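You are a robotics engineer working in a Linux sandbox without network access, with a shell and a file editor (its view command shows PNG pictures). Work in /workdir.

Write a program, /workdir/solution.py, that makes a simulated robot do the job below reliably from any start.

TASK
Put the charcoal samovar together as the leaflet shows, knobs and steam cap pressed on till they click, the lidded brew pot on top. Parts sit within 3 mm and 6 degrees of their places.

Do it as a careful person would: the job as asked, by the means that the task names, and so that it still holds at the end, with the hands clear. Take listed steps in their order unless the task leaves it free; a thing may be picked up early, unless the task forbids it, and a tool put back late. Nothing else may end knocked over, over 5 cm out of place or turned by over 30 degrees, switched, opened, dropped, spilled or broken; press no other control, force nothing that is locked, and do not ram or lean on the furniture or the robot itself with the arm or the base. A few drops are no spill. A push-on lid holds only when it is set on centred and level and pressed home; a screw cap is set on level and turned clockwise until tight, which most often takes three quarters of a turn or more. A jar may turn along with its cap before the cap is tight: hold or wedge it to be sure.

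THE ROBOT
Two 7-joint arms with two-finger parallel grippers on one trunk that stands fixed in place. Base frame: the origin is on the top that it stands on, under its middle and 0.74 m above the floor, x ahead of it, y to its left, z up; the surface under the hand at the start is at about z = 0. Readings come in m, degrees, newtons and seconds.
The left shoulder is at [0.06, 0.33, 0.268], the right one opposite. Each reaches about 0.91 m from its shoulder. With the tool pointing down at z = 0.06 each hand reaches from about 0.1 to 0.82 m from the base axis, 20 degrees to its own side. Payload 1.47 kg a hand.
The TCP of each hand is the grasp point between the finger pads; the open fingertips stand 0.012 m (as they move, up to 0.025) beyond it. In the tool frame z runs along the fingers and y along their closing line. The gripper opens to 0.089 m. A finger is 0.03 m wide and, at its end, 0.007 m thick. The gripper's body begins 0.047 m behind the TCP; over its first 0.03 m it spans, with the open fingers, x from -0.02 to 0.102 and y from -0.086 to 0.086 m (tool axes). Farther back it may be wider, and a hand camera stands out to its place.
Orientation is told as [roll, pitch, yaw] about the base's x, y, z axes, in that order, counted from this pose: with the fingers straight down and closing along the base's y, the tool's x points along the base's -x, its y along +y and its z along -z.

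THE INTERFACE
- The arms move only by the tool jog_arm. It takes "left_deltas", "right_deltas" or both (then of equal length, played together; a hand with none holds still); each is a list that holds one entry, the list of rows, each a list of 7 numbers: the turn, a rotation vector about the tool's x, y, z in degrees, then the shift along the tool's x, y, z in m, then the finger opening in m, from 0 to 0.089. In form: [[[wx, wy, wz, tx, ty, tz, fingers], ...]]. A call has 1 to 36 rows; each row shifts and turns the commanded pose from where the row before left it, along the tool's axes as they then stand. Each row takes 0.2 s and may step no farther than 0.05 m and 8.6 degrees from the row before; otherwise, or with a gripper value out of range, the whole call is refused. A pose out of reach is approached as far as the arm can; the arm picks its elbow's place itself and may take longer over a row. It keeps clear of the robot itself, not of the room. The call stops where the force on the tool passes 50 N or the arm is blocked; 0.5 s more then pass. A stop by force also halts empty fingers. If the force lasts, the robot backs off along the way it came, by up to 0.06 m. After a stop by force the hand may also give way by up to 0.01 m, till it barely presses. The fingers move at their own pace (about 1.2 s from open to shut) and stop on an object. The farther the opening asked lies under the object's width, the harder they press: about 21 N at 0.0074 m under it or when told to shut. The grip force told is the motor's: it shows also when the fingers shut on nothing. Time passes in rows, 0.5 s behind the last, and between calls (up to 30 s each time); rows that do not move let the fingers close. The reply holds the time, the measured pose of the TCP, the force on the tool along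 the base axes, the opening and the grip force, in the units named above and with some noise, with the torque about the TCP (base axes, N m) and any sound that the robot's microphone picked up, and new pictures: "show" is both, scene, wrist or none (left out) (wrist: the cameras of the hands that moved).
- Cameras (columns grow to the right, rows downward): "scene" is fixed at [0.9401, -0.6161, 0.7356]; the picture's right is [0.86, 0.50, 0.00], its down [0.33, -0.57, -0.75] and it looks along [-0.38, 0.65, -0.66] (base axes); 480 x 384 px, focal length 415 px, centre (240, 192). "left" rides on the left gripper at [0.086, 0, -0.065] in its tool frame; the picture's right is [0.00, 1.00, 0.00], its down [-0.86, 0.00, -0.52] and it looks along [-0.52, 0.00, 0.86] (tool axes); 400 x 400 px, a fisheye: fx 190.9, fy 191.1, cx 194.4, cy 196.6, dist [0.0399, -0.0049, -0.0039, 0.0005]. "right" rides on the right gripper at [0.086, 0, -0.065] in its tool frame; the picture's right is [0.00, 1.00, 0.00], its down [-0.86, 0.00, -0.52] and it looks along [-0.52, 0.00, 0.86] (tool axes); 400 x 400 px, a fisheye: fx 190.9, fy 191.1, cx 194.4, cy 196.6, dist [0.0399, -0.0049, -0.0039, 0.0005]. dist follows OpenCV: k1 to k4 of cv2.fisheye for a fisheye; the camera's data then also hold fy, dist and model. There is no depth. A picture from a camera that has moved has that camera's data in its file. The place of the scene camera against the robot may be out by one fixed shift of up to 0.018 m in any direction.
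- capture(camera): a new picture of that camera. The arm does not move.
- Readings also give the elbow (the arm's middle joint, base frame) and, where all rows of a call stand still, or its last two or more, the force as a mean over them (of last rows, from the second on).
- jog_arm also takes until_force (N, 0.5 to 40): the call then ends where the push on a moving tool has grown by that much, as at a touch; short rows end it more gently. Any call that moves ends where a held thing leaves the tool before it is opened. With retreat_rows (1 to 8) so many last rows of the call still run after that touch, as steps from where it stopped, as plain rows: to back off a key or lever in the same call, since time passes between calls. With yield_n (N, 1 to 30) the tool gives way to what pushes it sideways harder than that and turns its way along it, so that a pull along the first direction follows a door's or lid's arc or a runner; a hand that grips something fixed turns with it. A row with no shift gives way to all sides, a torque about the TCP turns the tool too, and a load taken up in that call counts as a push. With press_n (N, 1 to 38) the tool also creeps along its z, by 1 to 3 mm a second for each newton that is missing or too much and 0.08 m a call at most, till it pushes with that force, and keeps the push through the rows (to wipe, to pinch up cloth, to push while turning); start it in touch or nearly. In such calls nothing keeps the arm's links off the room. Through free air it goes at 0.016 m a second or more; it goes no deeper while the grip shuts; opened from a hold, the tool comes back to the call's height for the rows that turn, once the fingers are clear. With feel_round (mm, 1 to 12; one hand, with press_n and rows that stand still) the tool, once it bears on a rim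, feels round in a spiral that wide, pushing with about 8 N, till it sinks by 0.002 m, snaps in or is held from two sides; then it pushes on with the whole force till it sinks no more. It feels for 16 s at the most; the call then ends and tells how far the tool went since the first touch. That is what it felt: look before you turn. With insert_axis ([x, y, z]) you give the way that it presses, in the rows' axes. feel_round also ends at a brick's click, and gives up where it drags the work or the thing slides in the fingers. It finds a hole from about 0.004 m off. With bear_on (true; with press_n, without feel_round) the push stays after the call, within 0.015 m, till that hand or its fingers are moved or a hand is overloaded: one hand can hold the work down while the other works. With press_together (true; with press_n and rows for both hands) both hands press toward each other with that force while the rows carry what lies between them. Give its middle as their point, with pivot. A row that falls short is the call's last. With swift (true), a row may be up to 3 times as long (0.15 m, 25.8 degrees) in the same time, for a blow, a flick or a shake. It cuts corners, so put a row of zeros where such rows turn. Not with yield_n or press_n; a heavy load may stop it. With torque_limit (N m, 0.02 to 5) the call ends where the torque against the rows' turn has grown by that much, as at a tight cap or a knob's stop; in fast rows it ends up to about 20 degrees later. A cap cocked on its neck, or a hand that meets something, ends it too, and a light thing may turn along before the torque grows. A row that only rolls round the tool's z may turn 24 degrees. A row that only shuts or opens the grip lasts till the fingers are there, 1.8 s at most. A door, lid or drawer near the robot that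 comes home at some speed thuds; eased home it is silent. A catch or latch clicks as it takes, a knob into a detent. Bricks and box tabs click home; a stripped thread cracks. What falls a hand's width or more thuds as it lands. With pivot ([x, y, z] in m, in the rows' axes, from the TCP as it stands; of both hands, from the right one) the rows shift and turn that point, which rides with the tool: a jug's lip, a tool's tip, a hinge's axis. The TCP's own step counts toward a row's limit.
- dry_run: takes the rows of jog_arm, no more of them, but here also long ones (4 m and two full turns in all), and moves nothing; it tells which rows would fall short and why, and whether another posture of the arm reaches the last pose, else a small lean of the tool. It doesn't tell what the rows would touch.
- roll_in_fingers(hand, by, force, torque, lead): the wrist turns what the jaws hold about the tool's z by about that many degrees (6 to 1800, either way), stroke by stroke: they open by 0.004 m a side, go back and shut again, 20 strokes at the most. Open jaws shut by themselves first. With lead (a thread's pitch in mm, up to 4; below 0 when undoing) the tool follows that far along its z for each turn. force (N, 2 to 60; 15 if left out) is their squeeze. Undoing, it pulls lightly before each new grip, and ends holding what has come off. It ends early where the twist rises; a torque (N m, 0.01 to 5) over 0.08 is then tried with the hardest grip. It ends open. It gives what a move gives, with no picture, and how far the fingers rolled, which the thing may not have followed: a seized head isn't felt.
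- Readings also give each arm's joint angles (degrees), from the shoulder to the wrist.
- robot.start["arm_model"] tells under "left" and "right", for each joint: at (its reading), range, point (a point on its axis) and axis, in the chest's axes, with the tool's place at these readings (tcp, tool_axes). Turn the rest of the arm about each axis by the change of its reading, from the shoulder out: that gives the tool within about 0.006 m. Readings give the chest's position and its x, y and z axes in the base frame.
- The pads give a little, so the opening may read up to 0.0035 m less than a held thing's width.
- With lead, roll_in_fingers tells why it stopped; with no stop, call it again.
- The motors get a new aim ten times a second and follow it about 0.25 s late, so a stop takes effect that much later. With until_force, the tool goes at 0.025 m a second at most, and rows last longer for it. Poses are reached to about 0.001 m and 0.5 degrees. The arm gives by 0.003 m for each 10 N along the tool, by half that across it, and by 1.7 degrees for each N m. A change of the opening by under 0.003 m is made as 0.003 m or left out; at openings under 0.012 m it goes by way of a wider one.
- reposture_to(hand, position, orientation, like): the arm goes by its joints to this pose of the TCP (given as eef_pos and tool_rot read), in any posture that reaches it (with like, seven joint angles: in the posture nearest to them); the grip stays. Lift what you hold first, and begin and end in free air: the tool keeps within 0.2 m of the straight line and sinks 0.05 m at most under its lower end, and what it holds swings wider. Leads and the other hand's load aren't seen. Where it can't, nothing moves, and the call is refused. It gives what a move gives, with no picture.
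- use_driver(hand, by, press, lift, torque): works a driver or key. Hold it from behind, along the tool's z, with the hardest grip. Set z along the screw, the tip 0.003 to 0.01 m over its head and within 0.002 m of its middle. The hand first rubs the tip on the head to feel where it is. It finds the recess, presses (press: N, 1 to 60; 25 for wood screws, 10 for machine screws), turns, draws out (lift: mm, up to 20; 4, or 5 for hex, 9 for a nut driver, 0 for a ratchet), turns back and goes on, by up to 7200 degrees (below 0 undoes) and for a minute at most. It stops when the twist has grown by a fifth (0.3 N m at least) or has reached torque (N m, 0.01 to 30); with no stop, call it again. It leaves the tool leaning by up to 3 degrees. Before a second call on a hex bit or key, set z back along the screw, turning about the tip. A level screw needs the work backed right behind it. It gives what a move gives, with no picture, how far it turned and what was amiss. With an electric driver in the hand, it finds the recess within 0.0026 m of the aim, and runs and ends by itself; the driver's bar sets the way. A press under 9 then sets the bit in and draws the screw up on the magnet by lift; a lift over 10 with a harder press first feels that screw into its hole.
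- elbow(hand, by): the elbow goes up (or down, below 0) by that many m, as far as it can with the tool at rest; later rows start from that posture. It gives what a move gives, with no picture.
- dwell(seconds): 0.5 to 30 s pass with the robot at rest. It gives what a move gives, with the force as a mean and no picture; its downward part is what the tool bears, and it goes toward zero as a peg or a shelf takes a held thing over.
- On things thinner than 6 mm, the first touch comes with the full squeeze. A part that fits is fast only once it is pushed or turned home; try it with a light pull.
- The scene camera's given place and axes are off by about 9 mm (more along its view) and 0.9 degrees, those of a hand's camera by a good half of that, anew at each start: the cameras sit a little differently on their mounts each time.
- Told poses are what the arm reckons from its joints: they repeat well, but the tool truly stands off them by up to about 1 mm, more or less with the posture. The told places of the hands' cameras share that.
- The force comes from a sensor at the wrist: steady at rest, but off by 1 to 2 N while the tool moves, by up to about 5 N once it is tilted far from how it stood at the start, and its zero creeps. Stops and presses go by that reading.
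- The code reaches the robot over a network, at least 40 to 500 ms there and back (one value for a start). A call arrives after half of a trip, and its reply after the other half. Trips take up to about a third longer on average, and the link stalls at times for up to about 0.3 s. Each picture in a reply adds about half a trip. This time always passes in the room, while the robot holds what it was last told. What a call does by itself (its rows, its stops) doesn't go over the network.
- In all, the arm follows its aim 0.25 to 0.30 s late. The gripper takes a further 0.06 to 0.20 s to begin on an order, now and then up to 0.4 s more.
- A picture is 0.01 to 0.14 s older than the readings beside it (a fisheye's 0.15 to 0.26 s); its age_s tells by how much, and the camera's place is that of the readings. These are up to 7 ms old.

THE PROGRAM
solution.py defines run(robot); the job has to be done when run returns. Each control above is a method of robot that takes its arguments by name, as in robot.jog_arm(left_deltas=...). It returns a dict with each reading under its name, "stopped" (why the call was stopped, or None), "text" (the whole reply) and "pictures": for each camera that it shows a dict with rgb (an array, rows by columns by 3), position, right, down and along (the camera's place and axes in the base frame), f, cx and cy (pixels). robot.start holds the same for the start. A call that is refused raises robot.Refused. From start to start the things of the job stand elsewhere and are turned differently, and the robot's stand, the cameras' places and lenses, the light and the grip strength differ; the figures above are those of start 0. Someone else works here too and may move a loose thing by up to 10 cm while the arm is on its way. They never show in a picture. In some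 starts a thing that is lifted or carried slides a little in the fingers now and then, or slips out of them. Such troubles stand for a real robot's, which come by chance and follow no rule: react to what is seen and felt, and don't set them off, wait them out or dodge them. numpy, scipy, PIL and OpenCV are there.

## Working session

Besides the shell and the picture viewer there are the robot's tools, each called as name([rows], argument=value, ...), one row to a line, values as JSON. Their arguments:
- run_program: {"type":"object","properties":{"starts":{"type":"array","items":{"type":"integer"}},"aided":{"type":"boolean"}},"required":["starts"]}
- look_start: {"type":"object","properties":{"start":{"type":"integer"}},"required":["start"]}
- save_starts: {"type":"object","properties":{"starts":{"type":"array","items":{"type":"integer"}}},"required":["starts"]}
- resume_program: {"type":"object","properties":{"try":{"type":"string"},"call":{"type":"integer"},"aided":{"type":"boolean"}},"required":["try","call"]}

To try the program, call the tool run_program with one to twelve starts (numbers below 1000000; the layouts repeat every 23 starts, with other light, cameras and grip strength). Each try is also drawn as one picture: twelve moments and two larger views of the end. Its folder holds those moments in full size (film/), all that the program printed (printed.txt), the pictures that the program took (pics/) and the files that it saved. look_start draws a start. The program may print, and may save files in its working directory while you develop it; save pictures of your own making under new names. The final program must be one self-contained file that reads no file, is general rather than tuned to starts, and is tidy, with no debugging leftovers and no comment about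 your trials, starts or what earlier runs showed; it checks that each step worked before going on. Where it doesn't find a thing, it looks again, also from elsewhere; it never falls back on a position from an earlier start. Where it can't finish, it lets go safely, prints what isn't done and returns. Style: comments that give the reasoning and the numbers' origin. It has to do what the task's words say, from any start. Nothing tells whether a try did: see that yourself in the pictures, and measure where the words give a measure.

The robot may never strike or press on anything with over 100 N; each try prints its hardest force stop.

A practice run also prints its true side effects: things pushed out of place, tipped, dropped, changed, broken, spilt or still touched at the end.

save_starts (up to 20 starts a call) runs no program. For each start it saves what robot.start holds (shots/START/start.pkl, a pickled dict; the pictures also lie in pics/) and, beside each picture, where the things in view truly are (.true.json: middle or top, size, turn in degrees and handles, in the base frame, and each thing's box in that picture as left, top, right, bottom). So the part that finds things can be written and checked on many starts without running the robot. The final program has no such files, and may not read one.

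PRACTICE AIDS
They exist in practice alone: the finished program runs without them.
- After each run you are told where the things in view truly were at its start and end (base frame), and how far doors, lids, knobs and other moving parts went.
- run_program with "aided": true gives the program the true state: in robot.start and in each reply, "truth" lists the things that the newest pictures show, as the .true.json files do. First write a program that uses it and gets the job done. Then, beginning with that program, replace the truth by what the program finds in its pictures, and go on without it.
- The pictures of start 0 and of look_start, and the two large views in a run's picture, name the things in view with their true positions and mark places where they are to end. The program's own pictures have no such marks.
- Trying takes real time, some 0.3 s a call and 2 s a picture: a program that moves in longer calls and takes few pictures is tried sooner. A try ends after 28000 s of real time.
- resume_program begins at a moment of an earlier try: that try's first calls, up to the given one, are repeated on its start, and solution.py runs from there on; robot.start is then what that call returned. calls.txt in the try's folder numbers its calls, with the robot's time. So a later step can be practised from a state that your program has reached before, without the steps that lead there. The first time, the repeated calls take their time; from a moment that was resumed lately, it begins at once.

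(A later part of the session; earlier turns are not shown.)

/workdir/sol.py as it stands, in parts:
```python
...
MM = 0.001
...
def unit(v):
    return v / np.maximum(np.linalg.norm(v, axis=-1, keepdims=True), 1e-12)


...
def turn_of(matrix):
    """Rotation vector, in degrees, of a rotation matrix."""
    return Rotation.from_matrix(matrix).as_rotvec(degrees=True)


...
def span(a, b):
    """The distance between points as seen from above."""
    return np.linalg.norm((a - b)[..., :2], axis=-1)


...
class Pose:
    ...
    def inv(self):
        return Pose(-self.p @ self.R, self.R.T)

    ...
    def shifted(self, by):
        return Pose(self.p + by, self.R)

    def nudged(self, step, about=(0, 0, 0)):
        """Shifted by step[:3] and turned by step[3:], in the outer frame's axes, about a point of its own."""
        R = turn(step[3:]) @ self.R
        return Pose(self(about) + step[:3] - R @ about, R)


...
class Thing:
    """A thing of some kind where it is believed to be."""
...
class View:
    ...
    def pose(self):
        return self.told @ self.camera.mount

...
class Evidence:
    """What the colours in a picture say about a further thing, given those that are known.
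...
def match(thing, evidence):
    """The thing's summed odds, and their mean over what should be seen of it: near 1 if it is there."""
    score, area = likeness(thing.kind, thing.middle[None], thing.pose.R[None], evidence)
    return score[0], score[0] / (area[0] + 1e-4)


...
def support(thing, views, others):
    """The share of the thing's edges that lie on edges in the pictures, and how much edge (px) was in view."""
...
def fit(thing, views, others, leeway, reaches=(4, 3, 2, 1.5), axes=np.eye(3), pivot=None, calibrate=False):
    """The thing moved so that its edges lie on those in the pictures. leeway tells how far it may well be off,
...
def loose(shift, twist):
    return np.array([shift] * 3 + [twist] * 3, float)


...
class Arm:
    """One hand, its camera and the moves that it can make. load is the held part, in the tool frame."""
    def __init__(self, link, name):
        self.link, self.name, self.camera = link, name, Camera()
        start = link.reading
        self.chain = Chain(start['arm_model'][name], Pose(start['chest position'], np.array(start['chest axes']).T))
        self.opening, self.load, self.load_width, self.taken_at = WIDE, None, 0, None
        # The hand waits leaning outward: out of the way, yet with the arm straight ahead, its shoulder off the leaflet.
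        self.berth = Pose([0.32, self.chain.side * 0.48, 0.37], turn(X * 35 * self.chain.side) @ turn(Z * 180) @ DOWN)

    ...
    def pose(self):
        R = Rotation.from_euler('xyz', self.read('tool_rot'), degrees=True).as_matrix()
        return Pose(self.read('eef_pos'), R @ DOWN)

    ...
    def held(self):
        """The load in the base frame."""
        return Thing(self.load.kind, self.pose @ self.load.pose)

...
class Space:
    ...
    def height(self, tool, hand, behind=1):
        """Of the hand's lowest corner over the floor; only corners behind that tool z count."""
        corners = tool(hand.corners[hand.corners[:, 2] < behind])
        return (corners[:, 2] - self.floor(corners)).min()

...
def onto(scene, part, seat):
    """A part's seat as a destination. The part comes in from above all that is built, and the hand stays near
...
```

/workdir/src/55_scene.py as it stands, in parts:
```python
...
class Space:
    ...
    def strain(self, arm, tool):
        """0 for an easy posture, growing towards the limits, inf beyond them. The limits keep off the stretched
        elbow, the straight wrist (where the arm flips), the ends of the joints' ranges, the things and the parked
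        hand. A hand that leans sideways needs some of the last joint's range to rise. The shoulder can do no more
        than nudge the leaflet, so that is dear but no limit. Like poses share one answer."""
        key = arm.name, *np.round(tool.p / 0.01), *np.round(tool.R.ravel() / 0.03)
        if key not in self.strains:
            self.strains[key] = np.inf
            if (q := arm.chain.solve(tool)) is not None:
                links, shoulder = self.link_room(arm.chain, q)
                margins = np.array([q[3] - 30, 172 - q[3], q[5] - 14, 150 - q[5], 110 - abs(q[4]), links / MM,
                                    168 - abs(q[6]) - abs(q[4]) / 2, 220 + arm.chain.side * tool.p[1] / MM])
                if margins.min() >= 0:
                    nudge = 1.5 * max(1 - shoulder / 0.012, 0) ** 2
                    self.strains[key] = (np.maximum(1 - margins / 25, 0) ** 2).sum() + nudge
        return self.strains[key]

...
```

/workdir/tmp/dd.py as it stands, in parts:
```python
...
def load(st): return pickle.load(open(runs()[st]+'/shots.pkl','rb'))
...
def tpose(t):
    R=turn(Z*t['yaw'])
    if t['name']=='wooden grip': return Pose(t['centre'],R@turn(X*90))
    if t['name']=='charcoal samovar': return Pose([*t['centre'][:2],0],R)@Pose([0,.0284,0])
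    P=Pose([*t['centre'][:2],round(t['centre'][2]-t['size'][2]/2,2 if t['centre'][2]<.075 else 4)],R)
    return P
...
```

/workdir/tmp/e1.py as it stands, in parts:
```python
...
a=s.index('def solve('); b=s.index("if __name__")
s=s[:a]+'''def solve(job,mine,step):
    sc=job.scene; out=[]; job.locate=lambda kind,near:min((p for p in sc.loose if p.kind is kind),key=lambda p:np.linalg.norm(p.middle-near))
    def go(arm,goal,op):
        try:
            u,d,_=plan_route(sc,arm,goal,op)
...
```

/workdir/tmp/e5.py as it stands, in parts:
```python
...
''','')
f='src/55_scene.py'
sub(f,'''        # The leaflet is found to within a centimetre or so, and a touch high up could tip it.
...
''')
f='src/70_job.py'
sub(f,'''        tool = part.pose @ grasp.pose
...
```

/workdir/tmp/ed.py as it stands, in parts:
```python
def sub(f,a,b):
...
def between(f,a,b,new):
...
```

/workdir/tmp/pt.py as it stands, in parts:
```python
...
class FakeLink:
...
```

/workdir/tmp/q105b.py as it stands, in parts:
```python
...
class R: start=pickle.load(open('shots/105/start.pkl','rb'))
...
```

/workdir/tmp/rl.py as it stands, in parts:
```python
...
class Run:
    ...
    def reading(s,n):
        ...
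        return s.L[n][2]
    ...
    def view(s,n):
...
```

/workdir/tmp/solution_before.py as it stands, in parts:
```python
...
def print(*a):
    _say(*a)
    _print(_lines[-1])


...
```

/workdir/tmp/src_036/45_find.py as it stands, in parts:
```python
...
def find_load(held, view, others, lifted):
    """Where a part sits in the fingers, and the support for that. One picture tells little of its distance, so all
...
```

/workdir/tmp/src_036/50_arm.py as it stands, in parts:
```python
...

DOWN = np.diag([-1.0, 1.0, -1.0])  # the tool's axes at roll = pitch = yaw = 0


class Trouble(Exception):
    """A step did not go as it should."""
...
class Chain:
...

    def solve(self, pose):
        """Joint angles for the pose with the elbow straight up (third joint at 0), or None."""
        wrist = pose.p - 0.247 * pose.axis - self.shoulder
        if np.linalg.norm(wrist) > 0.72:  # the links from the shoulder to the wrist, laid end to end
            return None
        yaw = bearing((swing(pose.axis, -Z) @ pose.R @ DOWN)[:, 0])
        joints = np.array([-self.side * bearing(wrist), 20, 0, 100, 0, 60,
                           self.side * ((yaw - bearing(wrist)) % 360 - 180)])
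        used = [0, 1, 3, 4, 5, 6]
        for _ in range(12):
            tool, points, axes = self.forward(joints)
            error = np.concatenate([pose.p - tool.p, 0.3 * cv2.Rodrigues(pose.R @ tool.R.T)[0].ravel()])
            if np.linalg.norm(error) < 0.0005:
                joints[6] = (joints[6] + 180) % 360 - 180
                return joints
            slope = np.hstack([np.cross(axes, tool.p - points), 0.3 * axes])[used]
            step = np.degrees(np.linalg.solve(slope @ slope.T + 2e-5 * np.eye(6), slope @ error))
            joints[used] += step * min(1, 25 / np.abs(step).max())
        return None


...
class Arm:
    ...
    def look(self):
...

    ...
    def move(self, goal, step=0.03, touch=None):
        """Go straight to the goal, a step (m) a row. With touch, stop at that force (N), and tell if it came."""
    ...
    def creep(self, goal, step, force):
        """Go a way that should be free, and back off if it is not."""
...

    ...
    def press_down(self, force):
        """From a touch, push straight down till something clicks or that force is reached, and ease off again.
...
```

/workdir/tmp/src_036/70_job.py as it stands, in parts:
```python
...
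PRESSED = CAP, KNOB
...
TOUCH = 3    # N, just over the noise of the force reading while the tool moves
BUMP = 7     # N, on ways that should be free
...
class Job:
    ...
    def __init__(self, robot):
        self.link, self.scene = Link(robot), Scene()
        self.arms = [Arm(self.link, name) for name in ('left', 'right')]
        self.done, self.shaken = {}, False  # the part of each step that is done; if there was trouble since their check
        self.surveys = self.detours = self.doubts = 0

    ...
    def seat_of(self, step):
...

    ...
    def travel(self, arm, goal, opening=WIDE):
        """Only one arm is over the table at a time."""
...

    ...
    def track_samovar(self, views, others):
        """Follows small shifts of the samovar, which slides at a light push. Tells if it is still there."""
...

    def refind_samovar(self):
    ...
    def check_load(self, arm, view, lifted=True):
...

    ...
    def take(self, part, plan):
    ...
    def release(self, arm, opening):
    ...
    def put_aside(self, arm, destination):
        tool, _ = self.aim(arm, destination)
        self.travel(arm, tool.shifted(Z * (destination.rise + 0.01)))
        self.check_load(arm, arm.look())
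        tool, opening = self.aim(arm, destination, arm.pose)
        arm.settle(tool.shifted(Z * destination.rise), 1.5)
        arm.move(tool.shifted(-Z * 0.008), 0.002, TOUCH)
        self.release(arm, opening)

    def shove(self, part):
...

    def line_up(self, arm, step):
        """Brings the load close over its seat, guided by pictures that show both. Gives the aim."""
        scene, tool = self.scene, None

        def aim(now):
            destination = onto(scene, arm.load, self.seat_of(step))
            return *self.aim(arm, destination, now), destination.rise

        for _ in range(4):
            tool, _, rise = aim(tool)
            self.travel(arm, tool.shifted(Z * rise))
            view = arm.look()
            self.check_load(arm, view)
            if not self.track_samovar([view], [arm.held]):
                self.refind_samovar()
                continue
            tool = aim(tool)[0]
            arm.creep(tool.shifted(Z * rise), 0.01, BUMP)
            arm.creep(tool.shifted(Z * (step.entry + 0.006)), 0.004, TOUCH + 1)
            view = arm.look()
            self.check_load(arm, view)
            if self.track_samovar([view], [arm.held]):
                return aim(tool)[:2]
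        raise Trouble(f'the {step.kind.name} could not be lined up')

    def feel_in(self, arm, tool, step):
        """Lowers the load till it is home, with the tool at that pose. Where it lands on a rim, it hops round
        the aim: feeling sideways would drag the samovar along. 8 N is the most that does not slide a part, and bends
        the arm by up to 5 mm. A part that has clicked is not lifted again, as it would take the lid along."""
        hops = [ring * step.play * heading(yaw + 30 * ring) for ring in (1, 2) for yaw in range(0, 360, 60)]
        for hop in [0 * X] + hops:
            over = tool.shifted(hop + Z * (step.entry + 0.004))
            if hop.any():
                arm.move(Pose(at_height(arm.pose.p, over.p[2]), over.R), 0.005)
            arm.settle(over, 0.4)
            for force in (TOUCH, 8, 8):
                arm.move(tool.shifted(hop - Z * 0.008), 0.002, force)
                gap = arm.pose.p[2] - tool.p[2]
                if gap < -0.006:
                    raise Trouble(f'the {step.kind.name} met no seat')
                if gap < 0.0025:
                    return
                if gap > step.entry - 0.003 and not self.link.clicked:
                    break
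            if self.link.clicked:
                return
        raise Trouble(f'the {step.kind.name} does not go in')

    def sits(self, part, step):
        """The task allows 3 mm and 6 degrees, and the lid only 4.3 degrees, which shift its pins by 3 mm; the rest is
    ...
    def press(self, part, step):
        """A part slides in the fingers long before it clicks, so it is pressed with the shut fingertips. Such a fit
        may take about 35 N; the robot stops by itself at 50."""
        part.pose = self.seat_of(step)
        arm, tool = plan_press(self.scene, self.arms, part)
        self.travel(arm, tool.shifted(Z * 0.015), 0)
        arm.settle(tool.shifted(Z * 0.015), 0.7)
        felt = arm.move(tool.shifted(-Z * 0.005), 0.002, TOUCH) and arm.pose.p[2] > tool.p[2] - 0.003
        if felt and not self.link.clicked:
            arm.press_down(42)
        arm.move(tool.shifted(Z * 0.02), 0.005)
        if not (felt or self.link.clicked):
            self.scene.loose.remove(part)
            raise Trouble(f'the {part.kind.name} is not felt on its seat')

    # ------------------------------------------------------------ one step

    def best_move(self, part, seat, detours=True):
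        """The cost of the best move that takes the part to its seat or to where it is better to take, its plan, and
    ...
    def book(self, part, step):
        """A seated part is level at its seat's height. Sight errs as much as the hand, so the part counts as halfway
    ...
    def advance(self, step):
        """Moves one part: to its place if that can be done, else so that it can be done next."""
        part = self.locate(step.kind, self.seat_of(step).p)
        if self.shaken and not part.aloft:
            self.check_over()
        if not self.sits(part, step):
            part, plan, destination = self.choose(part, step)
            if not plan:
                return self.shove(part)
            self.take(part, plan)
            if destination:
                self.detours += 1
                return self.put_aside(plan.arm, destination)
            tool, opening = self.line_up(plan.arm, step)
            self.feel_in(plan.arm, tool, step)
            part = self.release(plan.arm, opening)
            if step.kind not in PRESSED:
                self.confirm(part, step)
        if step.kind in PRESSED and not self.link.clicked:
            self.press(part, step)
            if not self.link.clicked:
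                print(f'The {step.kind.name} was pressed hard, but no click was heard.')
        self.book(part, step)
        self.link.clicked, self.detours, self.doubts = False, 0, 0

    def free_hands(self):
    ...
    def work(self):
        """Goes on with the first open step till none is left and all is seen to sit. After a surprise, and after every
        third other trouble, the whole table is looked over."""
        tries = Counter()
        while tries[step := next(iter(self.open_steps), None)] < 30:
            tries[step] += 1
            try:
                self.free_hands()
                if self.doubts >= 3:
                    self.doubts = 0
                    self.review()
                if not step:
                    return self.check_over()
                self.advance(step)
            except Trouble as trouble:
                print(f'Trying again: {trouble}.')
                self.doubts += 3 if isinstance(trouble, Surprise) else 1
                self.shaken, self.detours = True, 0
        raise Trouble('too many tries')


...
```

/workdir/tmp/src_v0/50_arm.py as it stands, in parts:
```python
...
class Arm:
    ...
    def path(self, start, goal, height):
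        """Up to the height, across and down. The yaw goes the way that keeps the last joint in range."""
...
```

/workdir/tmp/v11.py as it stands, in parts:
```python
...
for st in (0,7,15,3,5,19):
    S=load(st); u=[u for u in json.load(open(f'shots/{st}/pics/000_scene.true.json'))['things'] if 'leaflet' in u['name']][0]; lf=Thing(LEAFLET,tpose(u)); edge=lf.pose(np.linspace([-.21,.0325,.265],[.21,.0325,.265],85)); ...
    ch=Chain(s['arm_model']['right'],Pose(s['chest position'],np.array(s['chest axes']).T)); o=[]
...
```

```bash
cd /workdir; ./py tmp/ld3.py | head -10; ./py - <<'E'
import pickle,numpy as np,collections
np.set_printoptions(precision=2,suppress=True,linewidth=200)
D=sum((pickle.load(open(f'tmp/ld1_{i}.pkl','rb')) for i in(0,1)),[])
def decide(o,wc,p0,p1):
    size=np.hypot(np.hypot(o[:,0],o[:,2]),o[:,3]/2)
    return (o[:,4]+wc*o[:,6]-(p0*(size>0)+p1*size)/np.sqrt(o[:,5]+1)).argmax()
for p0,p1 in((.5,.2),(1,.2),(1.3,.15),(1.5,.1),(2,.1)):
    neg=[];pos=[]
    for run,m,name,d,px,o in D:
        k=decide(o,.4,p0,p1); e=o[k,[0,2,3]]-d
        (pos if d.any() else neg).append([*e,k>0])
    neg,pos=abs(np.array(neg)),abs(np.array(pos))
    print(p0,p1,'neg rms',np.sqrt((neg**2).mean(0))[:3],'moved',neg[:,3].mean(),'pos rms',np.sqrt((pos**2).mean(0))[:3],'moved',pos[:,3].mean())
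    S=[(np.hypot(*d[:2]),np.hypot(*o[decide(o,.4,p0,p1),[0,2]])) for run,m,name,d,px,o in D if name in('lid knob','steam cap')]
    S=np.array(S); print('   small: false',(S[S[:,0]==0,1]>2.2).sum(),'missed',np.round(S[(S[:,0]>0)&(S[:,1]<2.2)],1).tolist(),(S[:,0]>0).sum())
E
```

```text
None 0 0.5 0.1 neg x>1.5: 42 x>3: 4 tw>4: 4 | pos rms [2.71 2.67 4.03 2.38] x>3: 146 px>2: 114 of 563
None 0 0.5 0.2 neg x>1.5: 38 x>3: 1 tw>4: 0 | pos rms [2.8  2.66 4.03 2.42] x>3: 151 px>2: 119 of 563
None 0 0.5 0.3 neg x>1.5: 37 x>3: 0 tw>4: 0 | pos rms [2.98 2.75 4.   2.88] x>3: 163 px>2: 137 of 563
None 0 1 0.1 neg x>1.5: 41 x>3: 4 tw>4: 2 | pos rms [2.76 2.69 4.04 2.48] x>3: 146 px>2: 118 of 563
None 0 1 0.2 neg x>1.5: 38 x>3: 1 tw>4: 0 | pos rms [2.89 2.7  4.02 2.68] x>3: 156 px>2: 127 of 563
None 0.4 0.5 0.1 neg x>1.5: 43 x>3: 2 tw>4: 2 | pos rms [2.6  2.71 4.02 2.25] x>3: 138 px>2: 108 of 563
None 0.4 0.5 0.2 neg x>1.5: 38 x>3: 0 tw>4: 1 | pos rms [2.63 2.69 3.96 2.12] x>3: 141 px>2: 108 of 563
None 0.4 0.5 0.3 neg x>1.5: 35 x>3: 0 tw>4: 0 | pos rms [2.71 2.68 3.97 2.32] x>3: 148 px>2: 119 of 563
None 0.4 1 0.1 neg x>1.5: 41 x>3: 2 tw>4: 2 | pos rms [2.61 2.72 4.   2.2 ] x>3: 139 px>2: 108 of 563
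None 0.4 1 0.2 neg x>1.5: 37 x>3: 0 tw>4: 1 | pos rms [2.66 2.7  3.95 2.17] x>3: 142 px>2: 111 of 563
0.5 0.2 neg rms [0.82 0.69 0.73] moved 0.8774422735346359 pos rms [2.63 2.69 3.96] moved 0.9698046181172292
   small: false 0 missed [[5.3, 1.3], [6.2, 0.0], [4.4, 2.0], [8.9, 0.0], [4.4, 1.7], [6.2, 0.0], [3.0, 2.2], [6.2, 0.0], [5.2, 1.9], [7.8, 0.0], [3.5, 1.5], [4.9, 2.0], [3.7, 2.1], [8.1, 0.0], [4.2, 1.1], [5.3, 0.5], [3.1, 0.0], [4.3, 1.7], [8.1, 1.6], [6.9, 0.9], [3.3, 0.0], [3.4, 0.5], [5.6, 1.3], [5.5, 0.0], [4.3, 0.9], [3.5, 2.1], [5.8, 1.8], [3.5, 0.7], [7.2, 1.0], [5.2, 0.0], [3.9, 2.2], [4.6, 1.5], [6.1, 0.0]] 142
1 0.2 neg rms [0.78 0.66 0.68] moved 0.7264653641207816 pos rms [2.66 2.7  3.95] moved 0.9484902309058615
   small: false 0 missed [[5.3, 1.3], [6.2, 0.0], [4.4, 2.0], [8.9, 0.0], [4.4, 1.7], [6.2, 0.0], [3.0, 2.2], [6.2, 0.0], [5.2, 1.9], [7.8, 0.0], [3.5, 1.5], [4.9, 2.0], [3.7, 2.1], [8.1, 0.0], [4.2, 0.0], [5.3, 0.0], [3.1, 0.0], [4.3, 1.7], [8.1, 1.6], [6.9, 0.0], [3.3, 0.0], [3.4, 0.5], [7.3, 0.0], [5.6, 1.3], [5.5, 0.0], [5.3, 0.0], [4.3, 0.0], [3.5, 2.1], [5.8, 1.8], [3.5, 0.0], [7.2, 1.0], [5.2, 0.0], [3.9, 2.2], [4.6, 1.5], [6.1, 0.0]] 142
1.3 0.15 neg rms [0.75 0.64 0.64] moved 0.6323268206039077 pos rms [2.65 2.71 3.97] moved 0.9342806394316163
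   small: false 0 missed [[5.3, 1.3], [6.2, 0.0], [4.4, 2.0], [8.9, 0.0], [4.4, 1.7], [6.2, 0.0], [3.0, 2.2], [6.2, 0.0], [5.2, 1.9], [7.8, 0.0], [3.5, 1.5], [4.9, 2.0], [3.7, 2.1], [8.1, 0.0], [4.2, 0.0], [5.3, 0.0], [3.1, 0.0], [4.3, 0.0], [8.1, 1.6], [6.9, 0.0], [6.0, 0.0], [3.3, 0.0], [3.4, 0.5], [7.3, 0.0], [5.6, 1.3], [5.5, 0.0], [5.0, 0.0], [5.3, 0.0], [4.3, 0.0], [3.5, 2.1], [5.8, 1.8], [3.5, 0.0], [7.2, 1.0], [5.2, 0.0], [3.9, 2.2], [4.6, 1.5], [6.1, 0.0]] 142
1.5 0.1 neg rms [0.75 0.64 0.63] moved 0.5932504440497336 pos rms [2.65 2.74 3.98] moved 0.9307282415630551
   small: false 0 missed [[5.3, 1.3], [6.2, 0.0], [4.4, 2.0], [8.9, 0.0], [4.4, 1.7], [6.2, 0.0], [3.0, 2.2], [6.2, 0.0], [5.2, 1.9], [7.8, 0.0], [3.5, 1.5], [4.9, 2.0], [3.7, 2.1], [8.1, 0.0], [4.2, 0.0], [5.3, 0.0], [3.1, 0.0], [4.3, 0.0], [8.1, 1.6], [6.9, 0.0], [6.0, 0.0], [3.3, 0.0], [3.4, 0.5], [7.3, 0.0], [5.6, 1.3], [5.5, 0.0], [5.0, 0.0], [5.3, 0.0], [4.3, 0.0], [3.5, 2.1], [5.8, 1.8], [3.5, 0.0], [7.2, 1.0], [5.2, 0.0], [3.9, 2.2], [4.6, 1.5], [6.1, 0.0]] 142
2 0.1 neg rms [0.71 0.61 0.57] moved 0.4866785079928952 pos rms [2.72 2.77 4.  ] moved 0.8703374777975134
   small: false 0 missed [[5.3, 0.0], [6.2, 0.0], [4.4, 2.0], [7.9, 0.0], [6.4, 0.0], [8.9, 0.0], [4.4, 1.7], [6.2, 0.0], [3.0, 2.2], [6.2, 0.0], [5.9, 0.0], [5.2, 1.9], [7.8, 0.0], [3.5, 1.5], [4.9, 0.0], [3.7, 2.1], [8.1, 0.0], [4.2, 0.0], [5.3, 0.0], [3.1, 0.0], [4.3, 0.0], [8.1, 1.6], [6.9, 0.0], [6.0, 0.0], [8.8, 0.0], [3.3, 0.0], [3.4, 0.0], [7.3, 0.0], [5.6, 0.0], [5.5, 0.0], [5.0, 0.0], [5.3, 0.0], [4.3, 0.0], [3.5, 2.1], [5.8, 1.8], [3.5, 0.0], [7.2, 0.0], [5.2, 0.0], [3.9, 2.2], [4.6, 0.0], [6.1, 0.0]] 142Exception ignored on flushing sys.stdout:
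BrokenPipeError: [Errno 32] Broken pipe
```

```bash
cd /workdir; ./py - <<'E'
import sys; sys.path.insert(0,'tmp')
from ed import *
between('45_find.py','def find_load(held','', '''def find_load(held, view, others, lifted):
    """Where a part sits in the fingers, and the support for that. The pads fix it along the closing line, and till it
    is lifted the ground fixes its height. After that it may slide and swing between the pads. One picture tells little
    of its distance, and reflections feign a swing of a small, round part; so the farther a fit is from where the part
    was, the more clearly better it has to be."""
    tool, pivot = view.tool, held.pose.inv(view.tool(Z * 0.015))
    line = tool.R[:, 1]
    forward = unit(np.cross(line, Z))
    axes = np.column_stack([forward, line, np.cross(forward, line)])
    spin, large = 3 * (held.kind.period == 360), bool(held.kind.radius > 0.025)
    if not lifted:
        part = fit(held, [view], others, np.array([2 * MM, 0.3 * MM, 0.2 * MM, 0.5, 1, spin]), axes=axes, pivot=pivot)
        return part, support(part, [view], others)[0]
    # The fits begin at slides (mm along the tool's x and z) across the line of sight, and at swings.
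    starts = [(0, 0, 0), (2.5, 2.5, 0), (5, 5, 0), (-2.5, -2, 0), (-7, -2, 0)] + large * [*product([0], (0, 5), (-9, 9))]
    leeway = np.array([2 * MM, 0.3 * MM, 2 * MM, 0.5, 4 if large else 2, spin])
    fits = [fit(Thing(held.kind, held.pose.nudged(np.r_[tool.R @ (x, 0, z) * MM, twist * line], pivot)), [view], others,
                leeway, axes=axes, pivot=pivot) for x, z, twist in starts]
    evidence = [Evidence(view, others, held.middle, held.kind.radius + 0.012)]

    def worth(part):
        share, length = support(part, [view], others)
        far = np.linalg.norm(np.r_[(part.pose(pivot) - held.pose(pivot)) / MM, turn_of(part.pose.R @ held.pose.R.T) / 2])
        return share + 0.4 * match(part, evidence)[1] - (1.3 * (part is not held) + 0.15 * far) / np.sqrt(length + 1)

    part = max([held] + fits, key=worth)
    return part, support(part, [view], others)[0]
''')
E
./build.sh; ./py tmp/p106b.py | head -12; time ./py tmp/q105b.py | tail -8; ls shots; cat tmp/pt.py; cat tmp/st.py
```

```text
lid views 3 True [545.  -23.4   0. ] -54.1601349389102
lid [545.8 -22.9 143.2] -55.26578832938325
knob [ 516.7 -424.9   20.5] 0.0 0.8271752788405098
load [-0.5 -0.  35.1] 0.7188563448150442
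load [-0.5 -0.  35.1] 0.7188563448150295 0.10422232542989465
True [545.  -23.4   0. ] -54.1601349389102 seat [521.6   9.1 157. ] knob [ 516.6 -425.    10. ]
load [-0.5 -0.  35.1] 0.30416400285605366 0.2738406056112704
True [544.4 -22.5   0. ] -54.04498068753802 seat [520.9   9.9 157. ] knob [521.    8.9 206.7]
load [ 2.2 -0.  37.8] 0.40540043245192037 0.3842181001163551
True [544.8 -22.5   0. ] -54.27756118151558 seat [521.4  10.  157. ] knob [518.4  12.4 168.1]
568 held [0.35, 85.97] [0. 0. 1.]
0 [0.35, 85.97] [-0.1  0.1 -3.1] [0.4, 86.93]
direct (np.float64(4.9), 'left', 49, 50, np.float64(3.156914415412498))
   best 4.899417311876901 (np.float64(4.899417311876901), array([ 0.74, -0.03,  0.13]), np.float64(87.6386343204725)) False
[0.51 0.16 0.02] 0.6981831345127338 39.120170476408724 90.18988560666683
direct (np.float64(5.23), 'left', 50, 50, np.float64(3.156914415412498))
   best 5.226272796221711 (np.float64(5.226272796221711), array([ 0.74, -0.03,  0.13]), np.float64(87.6386343204725)) False
[0.59 0.15 0.02] 0.6041215533373252 -109.38374068942629 90.81094354194772
direct (np.float64(4.92), 'left', 49, 50, np.float64(3.1569144154123556))
   best 4.916695616162278 (np.float64(4.916695616162278), array([ 0.74, -0.03,  0.13]), np.float64(-92.36136567952751)) False
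0
1
10
105
106
11
112
12
13
14
15
16
17
18
19
2
20
21
22
3
4
5
6
7
8
9
"""offline planner test"""
from dd import *
import time,json,types
class FakeLink:
    def __init__(s,st): s.reading=pickle.load(open(f'shots/{st}/start.pkl','rb'))
def setpose(arm,pose,w=None):
    r=arm.link.reading; r[arm.name+'_eef_pos']=pose.p; r[arm.name+'_tool_rot']=Rotation.from_matrix(pose.R@DOWN).as_euler('xyz',degrees=True)
    q=arm.chain.solve(pose); r[arm.name+'_joint angles']=q
    if w is not None: r[arm.name+'_grip_width']=w
def drop(t,sc):
    t.pose=t.pose.shifted(-Z*(t.cloud[:,2]-sc.ground(t.cloud)).min()); 
    if not t.kind.period: t.pose=spun(t,bearing(t.pose.R[2])).pose
F=pickle.load(open('tmp/found.pkl','rb')); 
def scene_of(st,rng):
    T={}
    for c in ['scene','left','right']:
        for t in json.load(open(f'shots/{st}/pics/000_{c}.true.json'))['things']: T.setdefault(t['name'],{})[tuple(t['centre'])]=t
    T={n:list(v.values()) for n,v in T.items()}; sc=Scene(); sc.samovar=Thing(SAMOVAR,tpose(T['charcoal samovar'][0])); sc.leaflet=Thing(LEAFLET,tpose(T['samovar leaflet'][0]))
    y=sc.samovar.pose.p[1]
    pb=tpose(T['polishing board'][0]) if 'polishing board' in T else Pose([.54,y-.28,0],turn(Z*90))
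    db=tpose(T['drying board'][0]) if 'drying board' in T else Pose([.54,pb.p[1]+.55,0],turn(Z*90))
    if st in F and st not in(1,15):
        for n,p,R in F[st]:
            if n=='polishing board': pb=Pose(p,R)
            if n=='drying board': db=Pose(p,R)
    sc.boards=[Thing(BOARD,pb),Thing(BOARD,db)]; sc.fixtures=Thing(FIXTURES,pb)
    for n,L in T.items():
        k=KIND[n]
        if k in(SAMOVAR,LEAFLET,BOARD): continue
        for u in L:
            t=Thing(k,tpose(u))
            if u['tilt']>3 and k is not GRIP:
                R=turn((heading(rng.uniform(0,360)) if k is not KEY else t.pose.R[:,0]*rng.choice([-1,1]))*u['tilt'])@t.pose.R; t.pose=Pose(u['centre']-R@k.middle,R); drop(t,sc)
            else: drop(t,sc)
            sc.loose.append(t)
    return sc
def lean(R): return angle(R[:,2],-Z)
def play(st,seed=0,mod=None,sc=None):
    rng=np.random.default_rng(seed*100+st); sc=sc or scene_of(st,rng); link=FakeLink(st); out=[]; ok=True
    job=Job.__new__(Job); job.link=link; job.scene=sc; job.detours=0; arms=job.arms=[Arm(link,n) for n in('left','right')]
    for a in arms: setpose(a,a.berth)
    if mod: mod(sc,rng)
    def go(arm,goal,op):
        try: plan_route(sc,arm,goal,op)
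        except Trouble:
            out.append('NOROUTE'); pickle.dump(([(t.kind.name,t.pose) for t in sc.things()],len(sc.placed),arm.name,arm.pose,arm.width,arm.load and (arm.load.kind.name,arm.load.pose),goal,op),open(f'tmp/noroute{st}.pkl','wb'))
        setpose(arm,goal,None if arm.load else op)
    job.go=go
    for a in arms: a.look=lambda:None
    def locate(kind,near):
        part=min((p for p in sc.loose if p.kind is kind),key=lambda p:np.linalg.norm(p.middle-near))
        V=job.look_at(part.middle,.13+kind.radius,3,(58,45,72),part)
        if len(V)<3: out.append(f'V{len(V)}')
        return part
    job.locate=locate
    for step in STEPS:
        t0=time.time()
        for k in range(6):
            job.detours=k; mine=part=locate(step.kind,job.seat_of(step).p)
            part,plan,dest=job.choose(part,step)
            if not plan: out.append(f'{part.kind.name} STUCK t{angle(part.pose.axis,Z):.0f}'); ok=False; break
            how=('N>' if part is not mine else 'R>') if dest else ''; rise=(dest or onto(sc,part,job.seat_of(step))).rise
            pick=part.pose@plan.grasp.pose; put=plan.placing.pose@plan.grasp.pose; arm=plan.arm
            out.append(f"{how}{part.kind.name[-4:]}:{arm.name[0]}{plan.cost:.1f}/{lean(pick.R):.0f}/{lean(put.R):.0f}"+(f"/t{angle(plan.placing.pose.axis,Z):.0f}" if how else '')+('E' if abs(plan.grasp.pose.R[2,1])>.9 else ''))
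            job.travel(arm,pick.shifted(-HOVER*pick.axis),plan.opening); sc.loose.remove(part); arm.load=Thing(part.kind,plan.grasp.pose.inv); setpose(arm,pick.shifted(Z*LIFT),plan.grasp.width)
            job.travel(arm,put.shifted(Z*rise)); arm.load=None; setpose(arm,put.shifted(-HOVER*put.axis),plan.placing.opening)
            part.pose=plan.placing.pose; sc.loose.append(part)
            if not dest: break
            tl=angle(part.pose.axis,Z)
            if tl<30 or(tl>150 and part.kind.reversible): part.pose=turned_about_middle(part,swing(part.pose.axis,Z*np.sign(part.pose.axis[2]))).pose
            elif tl>100: part.pose=turned_about_middle(part,swing(part.pose.axis,unit(at_height(part.pose.axis,-0.12 if part.kind is CAP else 0.1)))).pose
            drop(part,sc)
        else: out.append('LOOP'); ok=False
        part=mine; part.pose=job.seat_of(step)
        if step.kind in(CAP,KNOB):
            arm,tool=plan_press(sc,arms,part); job.travel(arm,tool.shifted(Z*.02),0); out.append(f'P{lean(tool.R):.0f}')
        else:
            V=job.look_at(part.middle,.13+part.kind.radius,2,(45,58,35),part)
        sc.loose.remove(part); sc.set_placed(sc.placed+[part])
        if time.time()-t0>12: out.append(f'[{time.time()-t0:.0f}s]')
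    job.park(arms)
    print(st,'OK' if ok else 'FAIL',sc.samovar.pose.p[:2],' '.join(out),flush=True)
if __name__=='__main__':
    for st in map(int,sys.argv[1:]): play(st)
"""stress test of the planner: one part fallen somewhere"""
from pt import *
from scipy.spatial import ConvexHull
COM={KEY:.0276,LID:.012,CROWN:.019,POT:.029,POT_LID:.009,KNOB:.011,CAP:.009}
def rest(kind,rng):
    P=kind.cloud[ConvexHull(kind.cloud).vertices]-Z*COM.get(kind,kind.middle[2]); u=unit(rng.normal(size=3))
    for s in [.25]*15+[.08]*30+[.02]*30+[.004]*30:
        U=unit(u+s*rng.normal(size=(30,3))); U[0]=u; u=U[(-U@P.T).max(1).argmin()]
    return turn(Z*rng.uniform(0,360))@swing(u,Z)
def case(st,k,seed):
    rng=np.random.default_rng(seed); sc=scene_of(st,rng); link=FakeLink(st)
    job=Job.__new__(Job); job.link=link; job.scene=sc; job.arms=[Arm(link,n) for n in('left','right')]
    for a in job.arms: setpose(a,a.berth)
    for step in STEPS[:k+1]:
        part=next((p for p in sc.loose if p.kind is step.kind),None)
        if part: sc.loose.remove(part); home=part.middle
        else: part=Thing(step.kind,Pose()); home=sc.samovar.pose.p
        if step is not STEPS[k]: part.pose=job.seat_of(step); sc.set_placed(sc.placed+[part])
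    kind=part.kind; tree=KDTree(np.vstack([t.cloud for t in sc.things()]))
    while True:
        R=rest(kind,rng); c=home+(sc.samovar.pose.p-home)*rng.uniform(0,1)+rng.normal(size=3)*.05
        part.pose=Pose(at_height(c,.1)-R@kind.middle,R); drop(part,sc)
        g=sc.ground(part.cloud)
        if .33<part.middle[0]<.725 and abs(part.middle[1])<.5 and g.min()==g.max() and tree.query(part.cloud)[0].min()>.001: break
    sc.loose.append(part); return job,part,step
def solve(job,mine,step):
    sc=job.scene; out=[]; job.locate=lambda kind,near:min((p for p in sc.loose if p.kind is kind),key=lambda p:np.linalg.norm(p.middle-near))
    def go(arm,goal,op):
        try:
            u,d,_=plan_route(sc,arm,goal,op)
            if len(u)>1: out.append('(out2)')
            if len(d)>2: out.append('(in2)')
        except Trouble: out.append('NOROUTE'+('L' if arm.load else 'E'))
        setpose(arm,goal,None if arm.load else op)
    job.go=go
    for k in range(6):
        job.detours=k
        part,plan,dest=job.choose(mine,step)
        if not plan:
            t=time.time()
            try: arm,tool,stroke=plan_shove(sc,job.arms,part)
            except Trouble: return False,out+['STUCK[%.0fs]'%(time.time()-t)]
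            out.append(f'S>{arm.name[0]}{np.linalg.norm(stroke)*1e3:.0f}/{lean(tool.R):.0f}[{time.time()-t:.0f}s]')
            job.travel(arm,tool.shifted(-HOVER*tool.axis),0); part.pose=part.pose.shifted(stroke-.012*unit(stroke)); setpose(arm,tool.shifted(stroke-HOVER*tool.axis),0); job.park(job.arms); continue
        pick=part.pose@plan.grasp.pose; put=plan.placing.pose@plan.grasp.pose; arm=plan.arm
        out.append(f"{'N>' if part is not mine else 'R>' if dest else ''}{plan.arm.name[0]}{plan.cost:.1f}/w{plan.grasp.width*1e3:.0f}/{lean(pick.R):.0f}/{lean(put.R):.0f}/t{angle(plan.placing.pose.axis,Z):.0f}")
        rise=dest.rise+.01 if dest else onto(sc,part,job.seat_of(step)).rise
        job.travel(arm,pick.shifted(-HOVER*pick.axis),plan.opening); sc.loose.remove(part); arm.load=Thing(part.kind,plan.grasp.pose.inv); setpose(arm,pick.shifted(Z*LIFT),plan.grasp.width)
        job.travel(arm,put.shifted(Z*rise)); arm.load=None; setpose(arm,put.shifted(-HOVER*put.axis),plan.placing.opening); sc.loose.append(part)
        part.pose=plan.placing.pose; tl=angle(part.pose.axis,Z); job.park(job.arms)
        if not dest: return not any('NOROUTE' in o for o in out),out
        if tl<30 or(tl>150 and part.kind.reversible): part.pose=turned_about_middle(part,swing(part.pose.axis,Z*np.sign(part.pose.axis[2]))).pose
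        elif tl>105: part.pose=turned_about_middle(part,swing(part.pose.axis,unit(at_height(part.pose.axis,-0.12 if part.kind is CAP else 0.1)))).pose
        drop(part,sc)
    return False,out+['LOOP']
if __name__=='__main__':
    for k in map(int,sys.argv[1].split(',')):
        for seed in range(int(sys.argv[2]),int(sys.argv[3])):
            st=(seed*7+k)%23; job,part,step=case(st,k,seed); t0=time.time(); sc=job.scene
            d=f"{k} {seed} L{st} {part.kind.name} at {(part.middle*1e3).round()} sam {span(part.middle,sc.samovar.pose.p)*1e3:.0f} tilt {angle(part.pose.axis,Z):.0f}"
            ok,out=solve(job,part,step); print('OK  ' if ok else 'FAIL',d,' '.join(out),'%.0fs'%(time.time()-t0),flush=True)
real	1m3.198s
user	1m1.538s
sys	0m1.668s
```

```bash
cd /workdir; cat tmp/reach.py; ./py - <<'E'
import sys; sys.path.insert(0,'tmp')
from pt import *
link=FakeLink(105); a=Arm(link,'left'); ch=a.chain
print(link.reading['arm_model']['left']['range'])
for q3 in (0,5,10,15,20,22,25,30,35,40,50):
    t,p,ax=ch.forward(np.array([0,40,0,q3,0,60,0.]))
    print(q3,np.linalg.norm(t.p-.247*t.axis-ch.shoulder))
import json
for st in list(range(23))+[105,106,112]:
    for t in json.load(open(f'shots/{st}/pics/000_scene.true.json'))['things']:
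        if t['name']=='charcoal samovar':
            P=tpose(t); forks=[P(np.array(v)*MM) for v in ((88,0,125),(-88,0,125),(0,-88,72))]
            print(st,np.round(P.p[:2],3),round(t['yaw']),[np.round(min(span(f,np.array([.06,s*.33,0])) for s in(-1,1)),3) for f in forks])
E
```

```text
from rl import *
import time,sol
class R: start=pickle.load(open('shots/105/start.pkl','rb'))
j=Job(R); sc=j.scene
T=[Thing(KINDS[n],Pose(p,R_)) for n,p,R_ in pickle.load(open('tmp/s105.pkl','rb'))]
sc.samovar,sc.leaflet,sc.fixtures=T[:3]; sc.boards=T[3:5]; sc.loose=[]
def row(x,y,yaw):
    sc.set_placed([]); sc.move_samovar(Pose([x,y,0],turn(Z*yaw))); out=[]
    for step in STEPS[:3]:
        seat=j.seat_of(step); best=np.inf,None
        if step.kind not in (FLUE,LID,CROWN) or 1:
          for arm in sorted(j.arms,key=lambda a:span(a.chain.shoulder,seat.p)):
            part=Thing(step.kind,Pose([.5,arm.chain.side*.27,.01],seat.R if step.kind is not GRIP else turn(Z*(arm.chain.side*45))@turn(X*90)))
            part.pose=part.pose.shifted(Z*(.01-part.cloud[:,2].min()))
            if step.kind is GRIP: part.pose=spun(part,bearing(part.pose.R[2])).pose
            fx=sc.fixtures; sc.fixtures=None
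            p=plan_move(sc,[arm],part,onto(sc,part,seat),best[0]); sc.fixtures=fx
            if p: best=p.cost,p
            if best[0]<3: break
        p=best[1]
        out.append('%s%.1f/%d'%(p.arm.name[0],p.cost,angle((p.placing.pose@p.grasp.pose).axis,-Z)) if p else '  ---  ')
        t=Thing(step.kind,seat)
        if step.kind in PRESSED:
            try: plan_press(sc,j.arms,t)
            except Trouble: out[-1]+='NOP'
        sc.set_placed(sc.placed+[t])
    print(x,y,yaw,' '.join(out),flush=True)
for a in sys.argv[1:]:
    row(*map(float,a.split(',')))
[[-175.0, 175.0], [-116.0, 118.0], [-175.0, 175.0], [-3.0, 181.0], [-175.0, 175.0], [-95.0, 178.0], [-175.0, 175.0]]
0 0.7038912121717865
5 0.7101003772268751
10 0.7150021590641152
15 0.7185863201925808
20 0.7208453905976123
22 0.7213768471421591
25 0.7217746685837843
30 0.7213722215473994
35 0.7196388863470684
40 0.716578269139481
50 0.7065034557429197
0 [0.48 0.01] -123 [np.float64(0.452), np.float64(0.529), np.float64(0.441)]
1 [ 0.6  -0.06] -124 [np.float64(0.528), np.float64(0.669), np.float64(0.565)]
2 [0.58 0.03] 159 [np.float64(0.514), np.float64(0.688), np.float64(0.594)]
3 [ 0.61 -0.05] 144 [np.float64(0.584), np.float64(0.666), np.float64(0.68)]
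4 [0.56 0.07] 94 [np.float64(0.521), np.float64(0.592), np.float64(0.639)]
5 [0.57 0.09] -21 [np.float64(0.652), np.float64(0.477), np.float64(0.578)]
6 [ 0.57 -0.03] -29 [np.float64(0.643), np.float64(0.537), np.float64(0.52)]
7 [ 0.53 -0.05] -133 [np.float64(0.458), np.float64(0.614), np.float64(0.515)]
8 [0.62 0.02] -94 [np.float64(0.608), np.float64(0.606), np.float64(0.561)]
9 [ 0.61 -0.04] -99 [np.float64(0.578), np.float64(0.633), np.float64(0.559)]
10 [ 0.51 -0.08] -15 [np.float64(0.58), np.float64(0.455), np.float64(0.456)]
11 [0.5  0.04] 90 [np.float64(0.481), np.float64(0.519), np.float64(0.6)]
12 [0.49 0.09] 30 [np.float64(0.549), np.float64(0.461), np.float64(0.577)]
13 [ 0.65 -0.02] -2 [np.float64(0.743), np.float64(0.59), np.float64(0.626)]
14 [ 0.54 -0.02] -54 [np.float64(0.585), np.float64(0.516), np.float64(0.485)]
15 [ 0.62 -0.01] -19 [np.float64(0.712), np.float64(0.572), np.float64(0.588)]
16 [ 0.57 -0.08] -81 [np.float64(0.551), np.float64(0.594), np.float64(0.487)]
17 [0.49 0.01] -168 [np.float64(0.472), np.float64(0.592), np.float64(0.468)]
18 [0.56 0.02] -55 [np.float64(0.62), np.float64(0.509), np.float64(0.526)]
19 [0.59 0.05] 99 [np.float64(0.554), np.float64(0.616), np.float64(0.675)]
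20 [ 0.55 -0.01] -84 [np.float64(0.548), np.float64(0.542), np.float64(0.506)]
21 [ 0.49 -0.06] 100 [np.float64(0.511), np.float64(0.483), np.float64(0.592)]
22 [ 0.47 -0.05] -83 [np.float64(0.464), np.float64(0.495), np.float64(0.422)]
105 [ 0.65 -0.02] -2 [np.float64(0.743), np.float64(0.59), np.float64(0.626)]
106 [ 0.54 -0.02] -54 [np.float64(0.585), np.float64(0.516), np.float64(0.485)]
112 [ 0.55 -0.01] -84 [np.float64(0.548), np.float64(0.542), np.float64(0.506)]
```

```bash
cd /workdir; ./py - <<'E'
import sys; sys.path.insert(0,'tmp')
from ed import *
f='70_job.py'
sub(f,"self.surveys = self.detours = self.doubts = 0","self.surveys = self.detours = self.doubts = self.presses = 0")
sub(f,'''        arm.move(tool.shifted(-Z * 0.008), 0.002, TOUCH)
        self.release(arm, opening)
''','''        for force in (TOUCH, BUMP):  # a light touch that comes early may be mere noise
            arm.move(tool.shifted(-Z * 0.008), 0.002, force)
            if arm.pose.p[2] < tool.p[2] + 0.002:
                break
        self.release(arm, opening)
''')
between(f,"    def line_up(","    def feel_in",'''    def line_up(self, arm, step):
        """Brings the load close over its seat, guided by pictures that show both. Gives the aim. A slide in the
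        fingers is measured to about half its length, too roughly for the pins: their parts are then taken anew."""
        scene, tool, as_taken = self.scene, None, arm.load

        def aim(now):
            destination = onto(scene, arm.load, self.seat_of(step))
            return *self.aim(arm, destination, now), destination.rise

        def in_sight():
            view = arm.look()
            self.check_load(arm, view)
            if step.kind in PRESSED and np.linalg.norm(arm.load.middle - as_taken.middle) > 1.5 * step.play:
                raise Trouble(f'the {step.kind.name} has slid in the fingers')
            return self.track_samovar([view], [arm.held])

        for _ in range(4):
            tool, _, rise = aim(tool)
            self.travel(arm, tool.shifted(Z * rise))
            if not in_sight():
                self.refind_samovar()
                continue
            tool = aim(tool)[0]
            arm.creep(tool.shifted(Z * rise), 0.01, BUMP)
            arm.creep(tool.shifted(Z * (step.entry + 0.006)), 0.004, TOUCH + 1)
            if in_sight():
                return aim(tool)[:2]
        raise Trouble(f'the {step.kind.name} could not be lined up')

''')
sub(f,'''        if felt and not self.link.clicked:
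            arm.press_down(42)
        arm.move(tool.shifted(Z * 0.02), 0.005)
        if not (felt or self.link.clicked):
            self.scene.loose.remove(part)
            raise Trouble(f'the {part.kind.name} is not felt on its seat')
''','''        if felt and not self.link.clicked:
            self.presses += 1
            arm.press_down(42)
        arm.move(tool.shifted(Z * 0.02), 0.005)
        if not (felt or self.link.clicked):
            self.scene.loose.remove(part)
            raise Trouble(f'the {part.kind.name} is not felt on its seat')
        if not self.link.clicked:
            raise Trouble(f'the {part.kind.name} did not click')
''')
sub(f,'''        """Moves one part: to its place if that can be done, else so that it can be done next."""''',
'''        """Moves one part: to its place if that can be done, else so that it can be done next.
        One that seems to sit but has twice been pressed in vain is taken off and set on anew."""''')
sub(f,'''        if not self.sits(part, step):
            part, plan, destination''','''        if not self.sits(part, step) or self.presses >= 2 and not self.link.clicked:
            part, plan, destination''')
sub(f,'''            self.take(part, plan)
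            if destination:''','''            self.take(part, plan)
            self.presses = 0
            if destination:''')
sub(f,'''            self.press(part, step)
            if not self.link.clicked:
                print(f'The {step.kind.name} was pressed hard, but no click was heard.')
        self.book(part, step)
        self.link.clicked, self.detours, self.doubts = False, 0, 0
''','''            self.press(part, step)
        self.book(part, step)
        self.link.clicked, self.detours, self.doubts, self.presses = False, 0, 0, 0
''')
sub(f,"None)] < 30:","None)] < 20:")
f='50_arm.py'
sub(f,'''    def solve(self, pose):
        """Joint angles for the pose with the elbow straight up (third joint at 0), or None."""
        wrist = pose.p - 0.247 * pose.axis - self.shoulder
        if np.linalg.norm(wrist) > 0.72:  # the links from the shoulder to the wrist, laid end to end
            return None
''','''    def wrist(self, pose):
        """The way from the shoulder to the wrist for the tool at that pose."""
        return pose.p - 0.247 * pose.axis - self.shoulder

    def solve(self, pose):
        """Joint angles for the pose with the elbow straight up (third joint at 0), or None."""
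        if np.linalg.norm(wrist := self.wrist(pose)) > REACH:
            return None
''')
sub(f,'''DOWN = np.diag([-1.0, 1.0, -1.0])  # the tool's axes at roll = pitch = yaw = 0
''','''DOWN = np.diag([-1.0, 1.0, -1.0])  # the tool's axes at roll = pitch = yaw = 0
REACH = 0.72  # the links from the shoulder to the wrist, laid end to end
''')
f='55_scene.py'
sub(f,'''        key = arm.name, *np.round(tool.p / 0.01)''','''        if np.linalg.norm(arm.chain.wrist(tool)) > REACH - 0.002:
            return np.inf
        key = arm.name, *np.round(tool.p / 0.01)''')
sub(f,"Like poses share one answer.","Like poses within reach share one answer.")
E
./build.sh; time ./py tmp/q105b.py | tail -8; grep -n "clicked" src/*.py
```

```text
direct (np.float64(4.9), 'left', 49, 50, np.float64(3.156914415412498))
   best 4.899417311876901 (np.float64(4.899417311876901), array([ 0.74, -0.03,  0.13]), np.float64(87.6386343204725)) False
[0.51 0.16 0.02] 0.6981831345127338 39.120170476408724 90.18988560666683
direct (np.float64(5.23), 'left', 50, 50, np.float64(3.156914415412498))
   best 5.226272796221711 (np.float64(5.226272796221711), array([ 0.74, -0.03,  0.13]), np.float64(87.6386343204725)) False
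[0.59 0.15 0.02] 0.6041215533373252 -109.38374068942629 90.81094354194772
direct (np.float64(4.92), 'left', 49, 50, np.float64(3.1569144154123556))
   best 4.916695616162278 (np.float64(4.916695616162278), array([ 0.74, -0.03,  0.13]), np.float64(-92.36136567952751)) False
src/50_arm.py:69:        self.robot, self.reading, self.clicked = robot, robot.start, False
src/50_arm.py:77:        self.clicked |= any(sound in str(self.reading.get('heard')) for sound in ('snap', 'click'))
src/50_arm.py:185:            if self.link.clicked or push[2] > force or spot[2] - self.pose.p[2] > 0.008:
src/70_job.py:299:        the arm by up to 5 mm. A part that has clicked is not lifted again, as it would take the lid along."""
src/70_job.py:313:                if gap > step.entry - 0.003 and not self.link.clicked:
src/70_job.py:315:            if self.link.clicked:
src/70_job.py:348:        if felt and not self.link.clicked:
src/70_job.py:352:        if not (felt or self.link.clicked):
src/70_job.py:355:        if not self.link.clicked:
src/70_job.py:424:        if not self.sits(part, step) or self.presses >= 2 and not self.link.clicked:
src/70_job.py:438:        if step.kind in PRESSED and not self.link.clicked:
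src/70_job.py:441:        self.link.clicked, self.detours, self.doubts, self.presses = False, 0, 0, 0
real	1m7.616s
user	1m4.140s
sys	0m1.783s
```

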